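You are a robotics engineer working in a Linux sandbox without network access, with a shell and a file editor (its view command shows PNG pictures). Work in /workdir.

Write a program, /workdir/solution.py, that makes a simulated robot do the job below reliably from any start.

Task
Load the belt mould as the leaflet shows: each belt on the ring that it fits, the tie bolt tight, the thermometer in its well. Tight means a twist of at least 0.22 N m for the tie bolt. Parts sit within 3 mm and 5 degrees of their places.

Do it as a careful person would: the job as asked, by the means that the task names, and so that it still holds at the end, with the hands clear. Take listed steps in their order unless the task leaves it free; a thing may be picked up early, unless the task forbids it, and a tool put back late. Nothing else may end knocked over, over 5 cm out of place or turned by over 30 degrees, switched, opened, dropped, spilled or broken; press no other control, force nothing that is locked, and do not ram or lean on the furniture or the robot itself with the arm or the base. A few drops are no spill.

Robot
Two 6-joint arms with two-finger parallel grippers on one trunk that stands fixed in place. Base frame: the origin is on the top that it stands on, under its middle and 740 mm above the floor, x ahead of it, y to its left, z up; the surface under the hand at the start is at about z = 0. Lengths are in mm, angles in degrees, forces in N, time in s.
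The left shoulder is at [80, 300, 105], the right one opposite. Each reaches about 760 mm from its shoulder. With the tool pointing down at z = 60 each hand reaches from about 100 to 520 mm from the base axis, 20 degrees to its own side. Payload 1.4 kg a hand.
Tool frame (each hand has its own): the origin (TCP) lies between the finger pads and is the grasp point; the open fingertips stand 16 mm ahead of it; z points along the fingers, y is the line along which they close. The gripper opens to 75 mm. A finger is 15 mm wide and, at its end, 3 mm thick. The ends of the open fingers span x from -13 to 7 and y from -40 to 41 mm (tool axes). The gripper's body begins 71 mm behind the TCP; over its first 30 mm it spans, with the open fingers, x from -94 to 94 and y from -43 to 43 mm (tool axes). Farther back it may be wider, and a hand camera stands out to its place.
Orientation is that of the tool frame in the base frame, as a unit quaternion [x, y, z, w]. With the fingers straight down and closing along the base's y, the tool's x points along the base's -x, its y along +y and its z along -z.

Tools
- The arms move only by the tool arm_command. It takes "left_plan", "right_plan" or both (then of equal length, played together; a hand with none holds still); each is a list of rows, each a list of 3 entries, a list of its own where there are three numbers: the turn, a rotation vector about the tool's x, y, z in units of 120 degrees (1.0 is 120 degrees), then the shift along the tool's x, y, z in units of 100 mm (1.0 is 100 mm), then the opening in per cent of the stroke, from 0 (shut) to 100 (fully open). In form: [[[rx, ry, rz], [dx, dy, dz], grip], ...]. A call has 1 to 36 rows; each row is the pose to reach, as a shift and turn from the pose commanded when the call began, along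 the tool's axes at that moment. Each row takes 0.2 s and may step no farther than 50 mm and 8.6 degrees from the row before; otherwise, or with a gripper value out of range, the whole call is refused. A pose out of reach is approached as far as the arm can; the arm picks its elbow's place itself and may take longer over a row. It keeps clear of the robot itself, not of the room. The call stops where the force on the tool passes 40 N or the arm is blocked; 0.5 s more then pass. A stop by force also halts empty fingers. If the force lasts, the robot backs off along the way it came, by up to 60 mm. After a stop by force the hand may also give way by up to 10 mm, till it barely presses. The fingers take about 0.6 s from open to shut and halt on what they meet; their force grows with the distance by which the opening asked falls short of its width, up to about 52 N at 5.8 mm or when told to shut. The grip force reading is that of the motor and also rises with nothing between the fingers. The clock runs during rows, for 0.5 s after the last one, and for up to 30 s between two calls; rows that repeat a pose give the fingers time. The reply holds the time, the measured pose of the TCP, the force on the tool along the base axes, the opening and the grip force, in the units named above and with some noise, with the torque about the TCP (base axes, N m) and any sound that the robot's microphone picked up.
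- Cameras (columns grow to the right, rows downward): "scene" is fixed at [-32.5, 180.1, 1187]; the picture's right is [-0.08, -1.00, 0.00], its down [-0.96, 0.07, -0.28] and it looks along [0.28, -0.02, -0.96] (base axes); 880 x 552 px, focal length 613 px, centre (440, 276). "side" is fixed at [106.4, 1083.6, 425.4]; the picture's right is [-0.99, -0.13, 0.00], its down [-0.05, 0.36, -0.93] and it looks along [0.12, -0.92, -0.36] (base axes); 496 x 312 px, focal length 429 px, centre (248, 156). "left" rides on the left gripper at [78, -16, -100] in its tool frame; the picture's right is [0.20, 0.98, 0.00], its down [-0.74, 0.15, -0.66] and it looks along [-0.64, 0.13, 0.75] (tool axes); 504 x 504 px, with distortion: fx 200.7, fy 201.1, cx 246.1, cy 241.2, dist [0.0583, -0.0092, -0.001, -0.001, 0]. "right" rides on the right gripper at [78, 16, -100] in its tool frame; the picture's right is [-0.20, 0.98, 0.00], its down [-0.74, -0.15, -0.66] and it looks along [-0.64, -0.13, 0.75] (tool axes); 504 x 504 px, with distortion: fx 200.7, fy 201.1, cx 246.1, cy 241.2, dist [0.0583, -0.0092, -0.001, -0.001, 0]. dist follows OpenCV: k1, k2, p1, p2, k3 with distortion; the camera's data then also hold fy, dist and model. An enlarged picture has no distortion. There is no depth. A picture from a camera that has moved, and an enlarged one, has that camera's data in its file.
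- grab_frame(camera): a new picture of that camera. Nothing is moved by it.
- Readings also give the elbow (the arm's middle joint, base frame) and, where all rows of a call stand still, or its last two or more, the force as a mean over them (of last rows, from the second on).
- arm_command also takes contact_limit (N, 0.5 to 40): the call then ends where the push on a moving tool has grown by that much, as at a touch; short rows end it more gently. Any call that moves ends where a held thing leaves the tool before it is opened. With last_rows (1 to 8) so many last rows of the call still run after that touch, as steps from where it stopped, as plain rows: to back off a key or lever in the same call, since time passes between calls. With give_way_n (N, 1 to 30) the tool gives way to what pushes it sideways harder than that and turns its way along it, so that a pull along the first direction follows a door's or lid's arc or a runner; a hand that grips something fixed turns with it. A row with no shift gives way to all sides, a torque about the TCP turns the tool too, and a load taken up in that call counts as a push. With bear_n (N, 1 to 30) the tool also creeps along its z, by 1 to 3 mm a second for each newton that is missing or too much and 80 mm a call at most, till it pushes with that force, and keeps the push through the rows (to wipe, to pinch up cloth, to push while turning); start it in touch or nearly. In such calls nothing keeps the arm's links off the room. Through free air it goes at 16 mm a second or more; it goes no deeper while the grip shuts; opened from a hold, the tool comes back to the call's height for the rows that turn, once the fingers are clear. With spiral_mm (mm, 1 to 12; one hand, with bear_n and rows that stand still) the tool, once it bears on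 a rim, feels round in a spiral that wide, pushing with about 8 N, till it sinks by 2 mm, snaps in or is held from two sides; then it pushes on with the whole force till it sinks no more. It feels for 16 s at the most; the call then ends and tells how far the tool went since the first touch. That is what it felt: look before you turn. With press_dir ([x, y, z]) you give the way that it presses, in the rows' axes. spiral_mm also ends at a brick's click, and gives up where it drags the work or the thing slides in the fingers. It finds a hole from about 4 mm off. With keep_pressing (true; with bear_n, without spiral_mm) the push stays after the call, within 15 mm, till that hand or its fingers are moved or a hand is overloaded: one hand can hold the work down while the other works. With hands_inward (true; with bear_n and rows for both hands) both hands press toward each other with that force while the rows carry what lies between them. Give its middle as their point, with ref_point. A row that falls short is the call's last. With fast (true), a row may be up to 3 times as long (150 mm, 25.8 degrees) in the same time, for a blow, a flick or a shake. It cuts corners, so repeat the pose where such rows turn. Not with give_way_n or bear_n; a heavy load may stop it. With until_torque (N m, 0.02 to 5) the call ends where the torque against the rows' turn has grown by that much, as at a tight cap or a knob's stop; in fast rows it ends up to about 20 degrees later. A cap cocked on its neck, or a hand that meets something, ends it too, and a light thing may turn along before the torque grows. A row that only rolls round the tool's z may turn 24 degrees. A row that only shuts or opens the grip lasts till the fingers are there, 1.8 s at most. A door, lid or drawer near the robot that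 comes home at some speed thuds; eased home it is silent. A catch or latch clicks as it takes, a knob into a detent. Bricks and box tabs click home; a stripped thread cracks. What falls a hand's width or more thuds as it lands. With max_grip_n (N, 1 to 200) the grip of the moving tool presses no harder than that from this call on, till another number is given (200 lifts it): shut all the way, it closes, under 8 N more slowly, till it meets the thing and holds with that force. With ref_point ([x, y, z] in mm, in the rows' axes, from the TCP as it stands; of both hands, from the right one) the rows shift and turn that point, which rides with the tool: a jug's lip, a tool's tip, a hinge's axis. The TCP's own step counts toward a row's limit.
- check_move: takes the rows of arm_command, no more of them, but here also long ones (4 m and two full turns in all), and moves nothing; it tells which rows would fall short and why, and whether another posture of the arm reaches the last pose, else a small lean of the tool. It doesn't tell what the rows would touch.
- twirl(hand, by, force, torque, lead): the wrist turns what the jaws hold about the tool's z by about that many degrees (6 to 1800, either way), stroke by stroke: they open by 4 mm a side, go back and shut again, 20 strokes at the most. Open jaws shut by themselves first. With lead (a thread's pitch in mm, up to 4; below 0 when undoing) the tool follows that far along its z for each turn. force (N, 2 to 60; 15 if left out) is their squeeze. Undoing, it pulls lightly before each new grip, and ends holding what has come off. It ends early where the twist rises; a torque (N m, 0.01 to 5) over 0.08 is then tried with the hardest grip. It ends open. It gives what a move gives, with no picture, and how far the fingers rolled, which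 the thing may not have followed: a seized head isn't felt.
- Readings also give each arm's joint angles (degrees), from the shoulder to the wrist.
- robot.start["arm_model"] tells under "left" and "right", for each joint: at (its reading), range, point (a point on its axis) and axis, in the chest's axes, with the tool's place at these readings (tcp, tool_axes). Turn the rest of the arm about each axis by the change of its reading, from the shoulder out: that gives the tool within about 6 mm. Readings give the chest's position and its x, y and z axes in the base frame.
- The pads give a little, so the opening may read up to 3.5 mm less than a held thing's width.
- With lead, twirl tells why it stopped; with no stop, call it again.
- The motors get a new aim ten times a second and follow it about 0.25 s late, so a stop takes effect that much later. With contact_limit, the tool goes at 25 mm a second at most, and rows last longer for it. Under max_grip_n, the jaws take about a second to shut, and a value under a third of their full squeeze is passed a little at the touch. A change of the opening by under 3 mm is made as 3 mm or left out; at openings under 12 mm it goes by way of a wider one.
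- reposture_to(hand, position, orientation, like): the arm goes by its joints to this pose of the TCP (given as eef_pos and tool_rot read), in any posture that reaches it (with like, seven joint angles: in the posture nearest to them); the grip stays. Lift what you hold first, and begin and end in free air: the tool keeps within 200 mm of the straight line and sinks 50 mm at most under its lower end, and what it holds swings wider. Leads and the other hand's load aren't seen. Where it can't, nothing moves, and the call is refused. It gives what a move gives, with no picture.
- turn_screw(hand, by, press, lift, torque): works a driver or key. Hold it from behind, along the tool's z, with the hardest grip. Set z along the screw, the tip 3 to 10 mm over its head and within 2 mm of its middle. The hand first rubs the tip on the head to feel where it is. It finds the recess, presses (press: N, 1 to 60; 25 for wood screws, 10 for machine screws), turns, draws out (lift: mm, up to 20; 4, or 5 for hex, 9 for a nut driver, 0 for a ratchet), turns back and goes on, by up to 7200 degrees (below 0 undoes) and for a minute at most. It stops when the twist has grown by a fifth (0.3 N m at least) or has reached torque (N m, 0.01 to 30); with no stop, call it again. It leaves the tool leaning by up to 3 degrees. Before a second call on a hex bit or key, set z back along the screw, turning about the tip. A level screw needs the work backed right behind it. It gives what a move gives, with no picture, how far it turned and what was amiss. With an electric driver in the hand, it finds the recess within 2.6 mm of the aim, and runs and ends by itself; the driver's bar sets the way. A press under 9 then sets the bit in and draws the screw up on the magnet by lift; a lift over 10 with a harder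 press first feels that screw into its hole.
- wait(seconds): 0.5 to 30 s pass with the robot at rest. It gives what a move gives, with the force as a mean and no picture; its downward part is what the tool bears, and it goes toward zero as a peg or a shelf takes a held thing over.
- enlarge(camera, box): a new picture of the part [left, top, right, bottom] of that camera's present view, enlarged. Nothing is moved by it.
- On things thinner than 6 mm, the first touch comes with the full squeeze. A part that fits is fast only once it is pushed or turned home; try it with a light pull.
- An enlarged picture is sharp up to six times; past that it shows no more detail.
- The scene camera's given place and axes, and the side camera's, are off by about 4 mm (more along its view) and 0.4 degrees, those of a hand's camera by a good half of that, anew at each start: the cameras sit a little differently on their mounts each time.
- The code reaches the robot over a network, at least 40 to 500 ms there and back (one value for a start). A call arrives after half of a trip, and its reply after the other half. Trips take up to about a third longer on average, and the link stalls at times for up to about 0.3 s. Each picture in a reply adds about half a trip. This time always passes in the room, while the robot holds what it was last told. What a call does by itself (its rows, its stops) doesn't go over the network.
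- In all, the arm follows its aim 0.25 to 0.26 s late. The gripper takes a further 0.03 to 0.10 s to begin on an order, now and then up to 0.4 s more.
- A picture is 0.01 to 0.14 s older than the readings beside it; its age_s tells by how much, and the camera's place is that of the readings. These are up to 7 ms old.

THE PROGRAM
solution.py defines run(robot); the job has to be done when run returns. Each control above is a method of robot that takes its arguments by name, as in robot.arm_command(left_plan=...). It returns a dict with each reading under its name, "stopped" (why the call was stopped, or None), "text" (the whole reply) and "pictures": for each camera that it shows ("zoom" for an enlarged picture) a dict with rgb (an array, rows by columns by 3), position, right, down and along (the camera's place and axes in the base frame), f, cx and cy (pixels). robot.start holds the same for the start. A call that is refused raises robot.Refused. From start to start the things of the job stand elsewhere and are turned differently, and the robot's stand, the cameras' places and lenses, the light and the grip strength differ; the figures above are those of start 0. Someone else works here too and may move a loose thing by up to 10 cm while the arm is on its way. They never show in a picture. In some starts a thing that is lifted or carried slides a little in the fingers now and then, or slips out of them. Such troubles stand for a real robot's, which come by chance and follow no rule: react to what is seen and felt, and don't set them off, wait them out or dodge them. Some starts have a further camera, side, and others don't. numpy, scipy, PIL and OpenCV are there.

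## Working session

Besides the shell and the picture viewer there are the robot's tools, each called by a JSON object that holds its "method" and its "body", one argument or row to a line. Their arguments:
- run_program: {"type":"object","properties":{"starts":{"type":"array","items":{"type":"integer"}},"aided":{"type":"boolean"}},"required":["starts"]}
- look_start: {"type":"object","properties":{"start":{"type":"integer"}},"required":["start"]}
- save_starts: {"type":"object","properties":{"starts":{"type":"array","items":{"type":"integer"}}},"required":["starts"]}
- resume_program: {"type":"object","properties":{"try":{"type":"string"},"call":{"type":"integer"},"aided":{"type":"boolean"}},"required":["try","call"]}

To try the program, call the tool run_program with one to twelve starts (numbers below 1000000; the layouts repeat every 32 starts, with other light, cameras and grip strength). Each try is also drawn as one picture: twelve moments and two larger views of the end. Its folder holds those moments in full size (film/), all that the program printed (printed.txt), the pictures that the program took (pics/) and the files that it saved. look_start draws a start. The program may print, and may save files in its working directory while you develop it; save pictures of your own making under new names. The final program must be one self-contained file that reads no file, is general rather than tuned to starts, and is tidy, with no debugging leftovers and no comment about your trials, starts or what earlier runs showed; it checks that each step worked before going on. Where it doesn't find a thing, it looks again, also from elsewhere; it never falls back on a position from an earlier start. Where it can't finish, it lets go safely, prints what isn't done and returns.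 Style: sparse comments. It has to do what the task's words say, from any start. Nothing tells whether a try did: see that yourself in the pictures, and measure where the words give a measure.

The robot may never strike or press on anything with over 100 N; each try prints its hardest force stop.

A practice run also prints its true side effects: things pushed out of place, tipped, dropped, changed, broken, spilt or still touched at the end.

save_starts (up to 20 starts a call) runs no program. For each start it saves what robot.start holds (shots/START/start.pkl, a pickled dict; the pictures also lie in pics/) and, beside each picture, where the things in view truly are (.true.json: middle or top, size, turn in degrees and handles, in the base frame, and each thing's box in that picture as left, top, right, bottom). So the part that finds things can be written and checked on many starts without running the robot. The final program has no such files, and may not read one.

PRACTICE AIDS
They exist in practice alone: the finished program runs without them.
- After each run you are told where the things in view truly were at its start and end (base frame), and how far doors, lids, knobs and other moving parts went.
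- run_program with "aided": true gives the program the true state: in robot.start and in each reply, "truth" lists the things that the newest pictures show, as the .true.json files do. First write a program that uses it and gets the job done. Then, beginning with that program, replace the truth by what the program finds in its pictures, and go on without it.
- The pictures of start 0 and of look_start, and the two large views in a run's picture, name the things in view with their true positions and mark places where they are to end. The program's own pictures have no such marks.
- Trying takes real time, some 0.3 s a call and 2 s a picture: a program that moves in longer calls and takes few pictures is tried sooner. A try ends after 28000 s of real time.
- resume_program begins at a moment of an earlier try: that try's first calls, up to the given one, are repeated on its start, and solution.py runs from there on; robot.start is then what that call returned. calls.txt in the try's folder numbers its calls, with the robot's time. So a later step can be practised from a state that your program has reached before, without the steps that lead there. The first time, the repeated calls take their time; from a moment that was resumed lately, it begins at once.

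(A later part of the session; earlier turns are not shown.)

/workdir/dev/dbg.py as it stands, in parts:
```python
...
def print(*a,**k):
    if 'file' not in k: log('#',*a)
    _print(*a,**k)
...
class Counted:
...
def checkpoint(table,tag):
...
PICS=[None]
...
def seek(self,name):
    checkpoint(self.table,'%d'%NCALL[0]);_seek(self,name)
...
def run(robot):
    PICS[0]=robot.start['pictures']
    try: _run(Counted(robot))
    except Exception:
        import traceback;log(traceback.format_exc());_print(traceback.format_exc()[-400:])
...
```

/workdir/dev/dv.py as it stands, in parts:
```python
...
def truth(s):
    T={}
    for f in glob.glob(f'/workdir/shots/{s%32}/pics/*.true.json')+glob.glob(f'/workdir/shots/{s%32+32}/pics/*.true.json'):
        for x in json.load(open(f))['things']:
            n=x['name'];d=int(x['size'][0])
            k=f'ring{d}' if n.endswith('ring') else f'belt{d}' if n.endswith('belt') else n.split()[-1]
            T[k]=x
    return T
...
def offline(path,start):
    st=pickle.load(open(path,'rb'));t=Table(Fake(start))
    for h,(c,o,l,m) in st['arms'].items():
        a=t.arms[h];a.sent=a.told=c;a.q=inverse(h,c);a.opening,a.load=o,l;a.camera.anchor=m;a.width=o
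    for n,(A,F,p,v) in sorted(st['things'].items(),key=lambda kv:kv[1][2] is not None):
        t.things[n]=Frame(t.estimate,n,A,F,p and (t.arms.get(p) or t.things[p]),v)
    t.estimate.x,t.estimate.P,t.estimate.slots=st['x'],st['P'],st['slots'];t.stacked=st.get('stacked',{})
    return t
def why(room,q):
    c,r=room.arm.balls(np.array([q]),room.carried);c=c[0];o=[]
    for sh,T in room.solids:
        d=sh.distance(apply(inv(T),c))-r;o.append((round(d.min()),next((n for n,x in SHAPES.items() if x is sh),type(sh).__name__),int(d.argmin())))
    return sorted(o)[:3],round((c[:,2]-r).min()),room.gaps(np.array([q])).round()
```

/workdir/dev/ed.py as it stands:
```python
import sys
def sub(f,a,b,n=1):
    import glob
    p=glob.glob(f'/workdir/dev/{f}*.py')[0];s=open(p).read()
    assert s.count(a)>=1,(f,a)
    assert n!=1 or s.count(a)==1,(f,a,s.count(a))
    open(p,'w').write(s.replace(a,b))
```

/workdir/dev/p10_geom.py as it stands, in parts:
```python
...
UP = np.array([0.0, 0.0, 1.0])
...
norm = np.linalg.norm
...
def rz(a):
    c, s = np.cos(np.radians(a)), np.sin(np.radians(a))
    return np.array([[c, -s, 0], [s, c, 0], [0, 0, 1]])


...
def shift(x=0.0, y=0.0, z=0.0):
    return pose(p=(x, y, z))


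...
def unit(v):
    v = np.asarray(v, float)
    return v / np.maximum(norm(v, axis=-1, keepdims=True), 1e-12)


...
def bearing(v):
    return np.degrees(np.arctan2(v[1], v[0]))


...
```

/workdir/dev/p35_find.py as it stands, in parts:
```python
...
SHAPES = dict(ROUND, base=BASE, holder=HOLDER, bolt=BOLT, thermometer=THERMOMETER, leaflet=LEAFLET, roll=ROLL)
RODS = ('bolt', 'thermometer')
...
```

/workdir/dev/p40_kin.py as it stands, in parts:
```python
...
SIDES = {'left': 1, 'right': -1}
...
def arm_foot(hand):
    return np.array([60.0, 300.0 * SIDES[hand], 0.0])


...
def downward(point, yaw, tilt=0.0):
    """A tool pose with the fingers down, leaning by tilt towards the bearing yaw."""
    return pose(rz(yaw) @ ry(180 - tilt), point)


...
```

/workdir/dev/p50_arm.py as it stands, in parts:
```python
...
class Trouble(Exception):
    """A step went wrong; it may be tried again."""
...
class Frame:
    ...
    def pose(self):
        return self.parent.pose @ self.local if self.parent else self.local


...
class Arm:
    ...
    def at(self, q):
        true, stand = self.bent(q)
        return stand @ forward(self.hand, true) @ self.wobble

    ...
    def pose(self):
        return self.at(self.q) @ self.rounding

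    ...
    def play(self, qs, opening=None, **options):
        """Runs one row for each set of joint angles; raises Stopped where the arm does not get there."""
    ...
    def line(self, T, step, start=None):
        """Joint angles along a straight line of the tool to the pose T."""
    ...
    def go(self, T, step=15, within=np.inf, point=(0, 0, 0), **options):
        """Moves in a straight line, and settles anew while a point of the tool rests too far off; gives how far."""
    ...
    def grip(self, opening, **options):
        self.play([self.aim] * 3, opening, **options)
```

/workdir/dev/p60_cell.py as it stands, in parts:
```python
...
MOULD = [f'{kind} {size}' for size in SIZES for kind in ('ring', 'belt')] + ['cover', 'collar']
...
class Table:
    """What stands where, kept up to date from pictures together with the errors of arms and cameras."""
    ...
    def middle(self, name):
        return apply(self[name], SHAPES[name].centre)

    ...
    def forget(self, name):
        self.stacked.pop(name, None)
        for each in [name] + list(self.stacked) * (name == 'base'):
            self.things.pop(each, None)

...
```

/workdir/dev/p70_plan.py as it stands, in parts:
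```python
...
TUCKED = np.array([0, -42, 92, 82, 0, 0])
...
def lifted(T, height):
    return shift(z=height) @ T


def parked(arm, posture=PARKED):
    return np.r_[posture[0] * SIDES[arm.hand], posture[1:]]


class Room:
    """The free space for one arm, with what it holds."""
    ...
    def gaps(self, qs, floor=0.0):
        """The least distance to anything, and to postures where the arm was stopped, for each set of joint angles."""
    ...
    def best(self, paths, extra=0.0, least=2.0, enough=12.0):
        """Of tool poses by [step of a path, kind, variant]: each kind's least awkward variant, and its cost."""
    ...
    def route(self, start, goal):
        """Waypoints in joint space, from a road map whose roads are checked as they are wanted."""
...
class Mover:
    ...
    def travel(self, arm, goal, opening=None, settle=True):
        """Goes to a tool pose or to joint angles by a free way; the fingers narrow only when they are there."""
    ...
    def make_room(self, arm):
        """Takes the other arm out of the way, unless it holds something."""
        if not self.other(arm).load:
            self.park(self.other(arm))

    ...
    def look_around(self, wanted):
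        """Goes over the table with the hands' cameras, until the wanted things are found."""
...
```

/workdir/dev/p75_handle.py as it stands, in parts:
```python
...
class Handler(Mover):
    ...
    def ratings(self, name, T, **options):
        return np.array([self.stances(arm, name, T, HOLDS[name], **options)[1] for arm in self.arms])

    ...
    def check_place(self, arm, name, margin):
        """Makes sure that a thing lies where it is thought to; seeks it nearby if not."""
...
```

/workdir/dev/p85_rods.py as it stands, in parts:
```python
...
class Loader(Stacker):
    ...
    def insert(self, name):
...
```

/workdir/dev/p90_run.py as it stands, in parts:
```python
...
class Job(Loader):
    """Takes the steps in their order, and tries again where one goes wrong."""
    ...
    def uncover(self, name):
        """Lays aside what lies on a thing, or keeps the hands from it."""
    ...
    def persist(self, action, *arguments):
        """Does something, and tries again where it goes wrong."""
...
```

```bash
cd /workdir/dev && cat > t41.py <<'E'
from dv import *
t=offline('../runs/030_start46/ck_33.pkl',46);j=Job(t)
L,R=j.arms
L.q=parked(L);R.q=np.array([134.,-20,122,83,-3,-26]);goal=np.array([60.,0,90,74,0,0])
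room=Room(t,R)
p=[R.q,np.r_[134,TUCKED[1:]],np.r_[60,TUCKED[1:]],goal]
for a,b in zip(p,p[1:]): print(room.gaps(np.linspace(a,b,15),10).round())
print(why(room,p[1]))
import cProfile
cProfile.run('''try: room.route(R.q,goal)
except Trouble as e: print(e)''',sort='cumtime')
E
python t41.py | head -24
```

```text
[22. 22. 23. 24. 26. 28. 30. 33. 36. 40. 41. 41. 41. 41. 41.]
[41. 41. 41. 41. 41. 41. 41. 41. 41. 41. 41. 41. 41. 41. 41.]
[41. 41. 41. 41. 41. 41. 41. 41. 41. 41. 41. 41. 41. 41. 41.]
([(64, 'belt 60', 0), (97, 'Hull', 6), (102, 'holder', 0)], 51, array([51.]))
no free way for the right arm
         2274826 function calls (2273322 primitive calls) in 7.109 seconds

   Ordered by: cumulative time

   ncalls  tottime  percall  cumtime  percall filename:lineno(function)
        1    0.000    0.000    7.109    7.109 {built-in method builtins.exec}
        1    0.000    0.000    7.109    7.109 <string>:1(<module>)
        1    0.149    0.149    7.109    7.109 p70_plan.py:85(route)
     1805    1.189    0.001    5.978    0.003 p70_plan.py:48(gaps)
    77537    2.734    0.000    2.734    0.000 {method 'reduce' of 'numpy.ufunc' objects}
    45200    0.325    0.000    2.160    0.000 _linalg.py:2623(norm)
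     1880    0.513    0.000    1.505    0.001 p20_shapes.py:59(distance)
     1398    0.089    0.000    0.633    0.000 _validation.py:12(validate_graph)
     1805    0.005    0.000    0.470    0.000 p50_arm.py:150(balls)
     3610    0.185    0.000    0.435    0.000 p40_kin.py:16(link_frames)
     4043    0.076    0.000    0.370    0.000 p20_shapes.py:90(distance)
     1805    0.102    0.000    0.325    0.000 p40_kin.py:102(arm_balls)
     9321    0.005    0.000    0.318    0.000 {method 'min' of 'numpy.ndarray' objects}
     9321    0.003    0.000    0.313    0.000 _methods.py:45(_amin)Traceback (most recent call last):
  File "/workdir/dev/t41.py", line 10, in <module>
    cProfile.run('''try: room.route(R.q,goal)
    ~~~~~~~~~~~~^^^^^^^^^^^^^^^^^^^^^^^^^^^^^
    except Trouble as e: print(e)''',sort='cumtime')
    ^^^^^^^^^^^^^^^^^^^^^^^^^^^^^^^^^^^^^^^^^^^^^^^^
    return _pyprofile._Utils(Profile).run(statement, filename, sort)
           ~~~~~~~~~~~~~~~~~~~~~~~~~~~~~~^^^^^^^^^^^^^^^^^^^^^^^^^^^
    self._show(prof, filename, sort)
    ~~~~~~~~~~^^^^^^^^^^^^^^^^^^^^^^
    prof.print_stats(sort)
    ~~~~~~~~~~~~~~~~^^^^^^
    pstats.Stats(self).strip_dirs().sort_stats(*sort).print_stats()
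    ~~~~~~~~~~~~~~~~~~~~~~~~~~~~~~~~~~~~~~~~~~~~~~~~~~~~~~~~~~~~~^^
    self.print_line(func)
    ~~~~~~~~~~~~~~~^^^^^^
    print(f8(ct/cc), end=' ', file=self.stream)
    ~~~~~^^^^^^^^^^^^^^^^^^^^^^^^^^^^^^^^^^^^^^
BrokenPipeError: [Errno 32] Broken pipe
```

```bash
cd /workdir/dev && python - <<'E'
from ed import sub
sub('p70','''        for spread, least in ((0.7, 22), (1.5, 22), (1.5, 14), (2.5, 6)):
            t = random.random((250, 1))
            noise = random.normal(size=(250, 6)) * random.random((250, 1)) * spread * [18, 25, 25, 10, 12, 12]
''','''        for count, spread, least in ((250, 0.7, 22), (15, 1.5, 22), (250, 1.5, 14), (15, 2.5, 10), (250, 2.5, 6)):
            t = random.random((count, 1))
            noise = random.normal(size=(count, 6)) * random.random((count, 1)) * spread * [18, 25, 25, 10, 12, 12]
''')
E
python t40.py | tail -9; ls ../shots/25 ../shots/25/pics; python - <<'E'
import sys;sys.path.insert(0,'/workdir/dev')
from dv import *
for s in range(32):
    if s==26: continue
    T=truth(s);far=[]
    for k,x in T.items():
        if k[:4] in('ring','belt','cove','coll','bolt','ther'):
            c=np.array(x['centre']);d=min(norm((c-arm_foot(h))[:2]) for h in SIDES);far.append((round(d),k))
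    print(s,sorted(far)[::-1][:3],sorted(far)[:1],len(far))
E
```

```text
54 ([(61, 'holder', 51), (72, 'belt 60', 0), (110, 'belt 48', 49)], 51, array([22.]))
46 ([(60, 'holder', 53), (74, 'belt 60', 0), (104, 'leaflet', 43)], 51, array([22.]))
[[134. -20. 122.  83.  -3. -26.]
 [134. -20. 116.  83.  -3. -26.]
 [ 82. -42.  92.  82.   0.   0.]
 [-75.  -3.  60.  45.   0.   0.]] 3.3091330528259277
[[134. -20. 122.  83.  -3. -26.]
 [ 78. -42.  92.  82.   0.   0.]
 [ 60.   0.  90.  74.   0.   0.]] 1.9918453693389893
../shots/25:
pics
start.pkl

../shots/25/pics:
000_left.json
000_left.png
000_left.true.json
000_right.json
000_right.png
000_right.true.json
000_scene.json
000_scene.png
000_scene.true.json
000_side.json
000_side.png
000_side.true.json
0 [(552, 'thermometer'), (505, 'collar'), (496, 'belt54')] [(126, 'ring60')] 14
1 [(569, 'belt48'), (556, 'belt42'), (492, 'bolt')] [(152, 'belt54')] 15
2 [(493, 'bolt'), (429, 'ring54'), (428, 'cover')] [(159, 'belt36')] 14
3 [(445, 'belt42'), (417, 'cover'), (407, 'belt36')] [(126, 'ring36')] 14
4 [(633, 'belt48'), (515, 'cover'), (438, 'bolt')] [(162, 'ring60')] 14
5 [(448, 'belt54'), (392, 'ring60'), (366, 'belt36')] [(111, 'cover')] 14
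6 [(481, 'cover'), (459, 'belt36'), (411, 'belt48')] [(133, 'ring54')] 14
7 [(665, 'ring60'), (644, 'ring48'), (633, 'ring36')] [(161, 'thermometer')] 14
8 [(476, 'belt60'), (435, 'ring54'), (416, 'bolt')] [(138, 'collar')] 14
9 [(547, 'belt60'), (491, 'bolt'), (456, 'thermometer')] [(148, 'belt42')] 14
10 [(638, 'ring48'), (628, 'ring36'), (602, 'ring54')] [(148, 'belt42')] 15
11 [(529, 'belt48'), (471, 'ring48'), (462, 'belt36')] [(164, 'belt54')] 14
12 [(591, 'thermometer'), (551, 'belt48'), (472, 'cover')] [(151, 'ring54')] 14
13 [(472, 'ring36'), (471, 'belt42'), (390, 'collar')] [(139, 'ring48')] 14
14 [(625, 'ring60'), (593, 'cover'), (489, 'ring36')] [(127, 'belt60')] 15
15 [(572, 'belt48'), (450, 'ring54'), (441, 'bolt')] [(166, 'ring48')] 14
16 [(467, 'bolt'), (465, 'belt36'), (429, 'ring54')] [(157, 'cover')] 14
17 [(424, 'ring42'), (397, 'belt36'), (351, 'cover')] [(112, 'ring60')] 14
18 [(481, 'ring36'), (465, 'belting'), (386, 'thermometer')] [(144, 'cover')] 15
19 [(544, 'belt54'), (452, 'ring48'), (444, 'belt42')] [(118, 'ring36')] 14
20 [(515, 'thermometer'), (477, 'collar'), (424, 'belt54')] [(147, 'ring42')] 14
21 [(472, 'ring60'), (446, 'belt36'), (399, 'ring42')] [(120, 'ring36')] 14
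22 [(525, 'ring48'), (466, 'belt48'), (427, 'bolt')] [(131, 'belt54')] 13
23 [(503, 'collar'), (497, 'ring42'), (471, 'belt36')] [(230, 'ring54')] 14
24 [(491, 'belt48'), (481, 'ring36'), (474, 'belt54')] [(109, 'collar')] 14
25 [(763, 'ring36'), (639, 'cover'), (590, 'ring54')] [(237, 'belt60')] 14
27 [(550, 'ring42'), (513, 'cover'), (500, 'ring48')] [(159, 'belt36')] 15
28 [(542, 'cover'), (519, 'thermometer'), (453, 'belt36')] [(184, 'ring54')] 14
29 [(482, 'belt60'), (433, 'bolt'), (428, 'ring54')] [(178, 'ring60')] 14
30 [(488, 'belt54'), (409, 'belt60'), (407, 'bolt')] [(113, 'ring48')] 14
31 [(500, 'belt54'), (460, 'cover'), (452, 'belt42')] [(115, 'ring36')] 14
```

```bash
cd /workdir && python - <<'E'
import sys;sys.path.insert(0,'/workdir/dev')
from dv import *
for k,x in truth(25).items(): print(k,np.round(x['centre']),x.get('yaw'),x.get('tilt'))
E
ls runs | grep -i "start25\|start57"
```

```text
ring60 [348. 377.  13.] -59.0 0
belt60 [252. 161.   6.] -156.0 0
ring54 [615. 499.  13.] 122.0 0
belt54 [ 379. -279.    6.] 120.0 0
ring48 [508. 323.  13.] -64.0 0
belt48 [ 473. -210.    6.] 79.0 0
ring42 [518. 149.  13.] -176.0 0
belt42 [121.  -1.   6.] -30.0 0
ring36 [823. 298.  13.] 26.0 0
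belt36 [188. -31.   6.] -143.0 0
cover [698. 274.  10.] 136.0 0
collar [609. 170.   8.] -61.0 0
thermometer [288. -18.  34.] 114.0 180
bolt [ 371. -238.   12.] 97.0 84
base [428. 209.  24.] -135.0 0
holder [ 301. -131.   45.] -135.0 0
009_start25
```

View /workdir/shots/25/pics/000_scene.png

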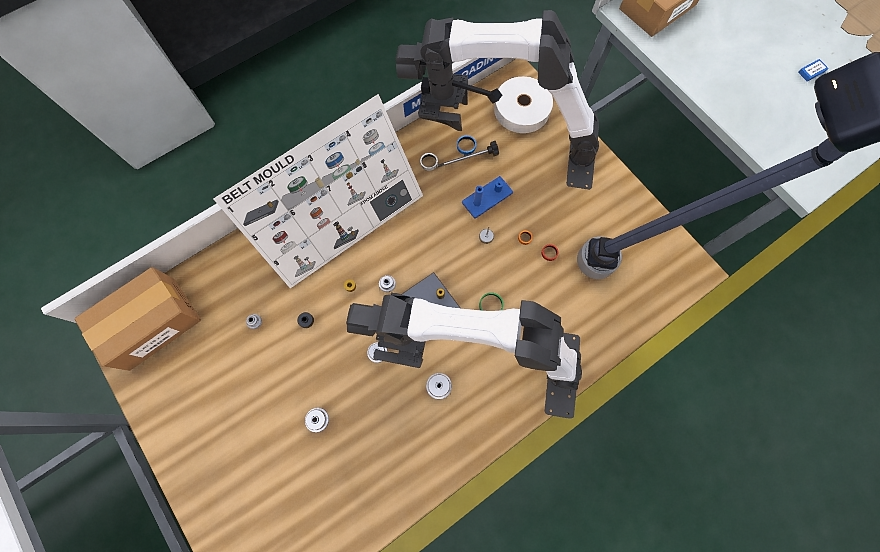

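```bash
cd /workdir/dev && python - <<'E'
from ed import sub
sub('p90','''MOST_TRIES = 7
''','''MOST_TRIES = 7
EASY_REACH = 630
''')
sub('p90','''        self.look_around([*MOULD, *RODS])

''','''        self.look_around([*MOULD, *RODS])
        for name in self.loose():
            self.bring_within_reach(name)

    def loose(self):
        return [name for name in [*RODS, *MOULD] if name in self.table.things and not self.table.things[name].parent]

''')
sub('p90','''        near = [other for other in [*RODS, *MOULD] if other != name and other in table.things
                and not table.things[other].parent and norm(table.middle(other) - table.middle(name)) < 200]
''','''        near = [other for other in self.loose() if 0 < norm(table.middle(other) - table.middle(name)) < 200]
''')
sub('p90','''    def lay_aside(self, name):''','''    def bring_within_reach(self, name):
        """Clears the way for a part that lies too far off to be taken, and drags it nearer."""
        table = self.table
        for _ in range(4):
            arm = min(self.arms, key=lambda each: norm(table.middle(name) - each.foot))
            away = (table.middle(name) - arm.foot) * [1, 1, 0]
            if name in RODS or norm(away) < EASY_REACH + 20 or np.isfinite(self.ratings(name, table[name]).min()):
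                return
            outward, stroke = unit(away), norm(away) - EASY_REACH
            for other in self.loose():
                along, beside, _ = (table.middle(other) - table.middle(name)) @ rz(bearing(outward))
                if -stroke - 170 < along < 0 and abs(beside) < 85 + SHAPES[other].bound:
                    self.lay_aside(other)
            self.drag(arm, name, -stroke * outward)
            self.seek(name)

    def lay_aside(self, name):''')
sub('p90','''        if not self.table.things[name].parent:
            self.uncover(name)
''','''        if name in self.loose():
            self.bring_within_reach(name)
            self.uncover(name)
''')
sub('p75','''    def plan(self, name, goal_costs):''','''    def drag(self, arm, name, way):
        """Slides a part over the table, under the shut fingertips of the outstretched arm."""
        table, shape = self.table, SHAPES[name]
        spot = shape.top * UP + unit(way) * (shape.radius - 12 if name.startswith('belt') else -5)
        turns = np.array([downward(spot, bearing(-way), tilt) @ pose(rz(roll)) @ shift(z=-14)
                          for tilt in range(46, 77, 2) for roll in (-90, 90)])
        path = [[shift(*table[name][:3, 3] + step) @ turns] for step in (20 * UP, 0, way / 2, way)]
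        variants, costs = Room(table, arm, 0, [name], True).best(path, enough=20)
        if np.isinf(costs[0]):
            raise Trouble(f'{name} lies out of reach')

        def over(height):
            return shift(*table[name][:3, 3] + height * UP) @ turns[variants[0]]

        self.make_room(arm)
        arm.grip(0, max_grip_n=12)
        self.travel(arm, over(20))
        self.check_place(arm, name, 35)
        arm.go(over(10))
        self.check_place(arm, name, 25)
        arm.go(over(-7), 3, shake=1.0, shaking=0.6, free=False)
        arm.play(arm.line(shift(*way) @ over(-7), 4))
        arm.go(lifted(arm.at(arm.aim), 40), 10)
        table.forget(name)

    def plan(self, name, goal_costs):''')
sub('dbg',"'clear_hands','inspect')","'clear_hands','inspect','drag')")
E
cat > e20.py <<'E'
def run(robot):
    PICS[0]=robot.start['pictures']
    job=Job(Table(Counted(robot)))
    _d=Job.drag
    def drag(self,*a):
        checkpoint(self.table,'%d'%NCALL[0]);_d(self,*a)
    Job.drag=drag
    global MOST_TRIES
    MOST_TRIES=2
    job.persist(job.unfold) and job.persist(job.get_ready)
E
cd .. && ./mk e20
```

```text
(no output)
```

{"method": "run_program", "body": {
  "starts": [57],
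  "aided": true
}}

```text
start 57: the program ran to its end; ended at 322 s after 118 calls; force stops 0; side effects: none; picture: runs/033_start57/film.png
truly, at the start (base frame, mm): largest mould ring middle [348.0, 377.0, 13.0], turned -59.0 degrees; uncured belt middle [252.0, 161.0, 6.0], turned -156.0 degrees; large mould ring middle [615.0, 499.0, 13.0], turned 122.0 degrees; uncured belt middle [379.0, -279.0, 6.0], turned 120.0 degrees; medium mould ring middle [508.0, 323.0, 13.0], turned -64.0 degrees; uncured belt middle [473.0, -210.0, 6.0], turned 79.0 degrees; small mould ring middle [518.0, 149.0, 13.0], turned -176.0 degrees; uncured belt middle [121.0, -1.0, 6.0], turned -30.0 degrees; smallest mould ring middle [823.0, 298.0, 13.0], turned 26.0 degrees; uncured belt middle [188.0, -31.0, 6.0], turned -143.0 degrees; mould cover middle [698.0, 274.0, 10.0], turned 136.0 degrees; thrust collar middle [609.0, 170.0, 8.0], turned -61.0 degrees; dial thermometer middle [288.0, -18.0, 34.0], turned 114.0 degrees; tie bolt middle [371.0, -238.0, 12.0], turned 97.0 degrees; mould base middle [428.0, 209.0, 24.0], turned -135.0 degrees; bolt holder middle [301.0, -131.0, 45.0], turned -135.0 degrees
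truly, at the end (base frame, mm): largest mould ring middle [348.0, 377.0, 13.0], turned -59.0 degrees; uncured belt middle [252.0, 161.0, 6.0], turned -156.0 degrees; large mould ring middle [615.0, 499.0, 13.0], turned 122.0 degrees; uncured belt middle [379.0, -279.0, 6.0], turned 120.0 degrees; medium mould ring middle [508.0, 323.0, 13.0], turned -64.0 degrees; uncured belt middle [473.0, -210.0, 6.0], turned 79.0 degrees; small mould ring middle [518.0, 149.0, 13.0], turned -176.0 degrees; uncured belt middle [121.0, -1.0, 6.0], turned -30.0 degrees; smallest mould ring middle [686.0, 306.0, 13.0], turned 24.0 degrees; uncured belt middle [188.0, -31.0, 6.0], turned -143.0 degrees; mould cover middle [277.0, 60.0, 10.0], turned 86.0 degrees; thrust collar middle [609.0, 170.0, 8.0], turned -61.0 degrees; dial thermometer middle [288.0, -18.0, 34.0], turned 114.0 degrees; tie bolt middle [371.0, -238.0, 12.0], turned 97.0 degrees
```

```bash
cd /workdir && n=$(grep -n ">> drag" runs/033_start57/log.txt | head -1 | cut -d: -f1); sed -n "$n,\$p" runs/033_start57/log.txt | cut -c6-200 | sed 's/  */ /g' | head -24; ./mk e0
```

```text
c58 >> drag left ring 36 [-140.7 1.9 -0. ]
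c59 grip (0,) {'max_grip_n': 12} 0.0 41.8
c61 settle left 1 err [-0.2 -0.3 0.9] 0.1 q [-5. 83. 25. -1. 5. 86.] F [1.2, 1.0, -0.7] w 0.0 dr [-0. -0. 0. 0.1 0. -0.1]
c62 see left ring 36 OK sup 0.93 sh 1.00 moved [ 0.7 -0.4 -0.8] 0.3
c63 settle left 1 err [-0.2 -0.4 -5.1] 0.3 q [-5. 86. 23. -2. 5. 87.] F [-0.2, 0.2, -0.5] w 0.0 dr [-0. 0. 0. -0.1 -0.1 -0. ]
c64 see left ring 36 OK sup 0.92 sh 1.00 moved [ 1.1 -0.7 0.2] 0.1
c65 settle left 6 err [ 1.6 -1. 7.8] 1.4 q [-5. 88. 20. -3. 6. 87.] F [1.9, 0.1, 0.0] w 0.0 dr [-0. 0. 0. -0.1 -0.1 -0. ]
c67 settle left 4 err [ 0.3 0.6 -5.1] 0.6 q [ -6. 45. 100. -37. 6. 86.] F [0.3, -0.1, -1.4] w 0.0 dr [ 0. 0.2 -0. 0.1 -0.2 -0. ]
c67 checkpoint 67
c67 >> look_from_above ['ring 36']
c78 see scene ring 36 OK sup 0.84 sh 1.00 moved [-0. -0. 0.1] 0.0
c78 survey scene 1s [('ring 36', array([828., 291., 13.]))] missing []
c78 >> look_around ['ring 36']
c78 checkpoint 78
c78 >> drag left ring 36 [-138.5 1.7 -0. ]
c79 grip (0,) {'max_grip_n': 12} 0.0 42.5
c81 settle left 1 err [-0.2 -0.7 -6.5] 0.6 q [-5. 85. 21. 4. 5. 86.] F [-1.2, 0.2, -0.2] w 0.0 dr [-0. 0.3 -0.2 0.4 -0. -0. ]
c82 see left ring 36 OK sup 0.91 sh 1.00 moved [ 1.1 -0.7 -0. ] 0.2
c83 settle left 1 err [ 0.1 -0.2 -2.7] 0.2 q [-5. 86. 19. 4. 5. 86.] F [3.0, -0.1, -3.0] w 0.0 dr [-0. 0.4 -0.2 0.4 -0. -0. ]
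c84 see left ring 36 OK sup 0.93 sh 1.00 moved [0.1 0.3 2.4] 0.1
c85 TRUE smallest mould 0 [821. 299. 13.] -> [817. 299. 13.] tilt 0
c85 settle left 5 err [ 1.8 -1. 11.1] 1.0 q [-5. 87. 19. 2. 5. 86.] F [-0.3, 0.4, 1.0] w 0.0 dr [-0. 0.4 -0.2 0.4 -0. -0. ]
c86 TRUE smallest mould 0 [817. 299. 13.] -> [774. 303. 13.] tilt 0
c87 settle left 4 err [-2.1 0.2 -3.6] 0.4 q [ -6. 43. 100. -34. 6. 86.] F [-0.6, 0.5, -0.6] w 0.0 dr [-0. 0.2 -0. 0.1 -0.1 -0. ]
```

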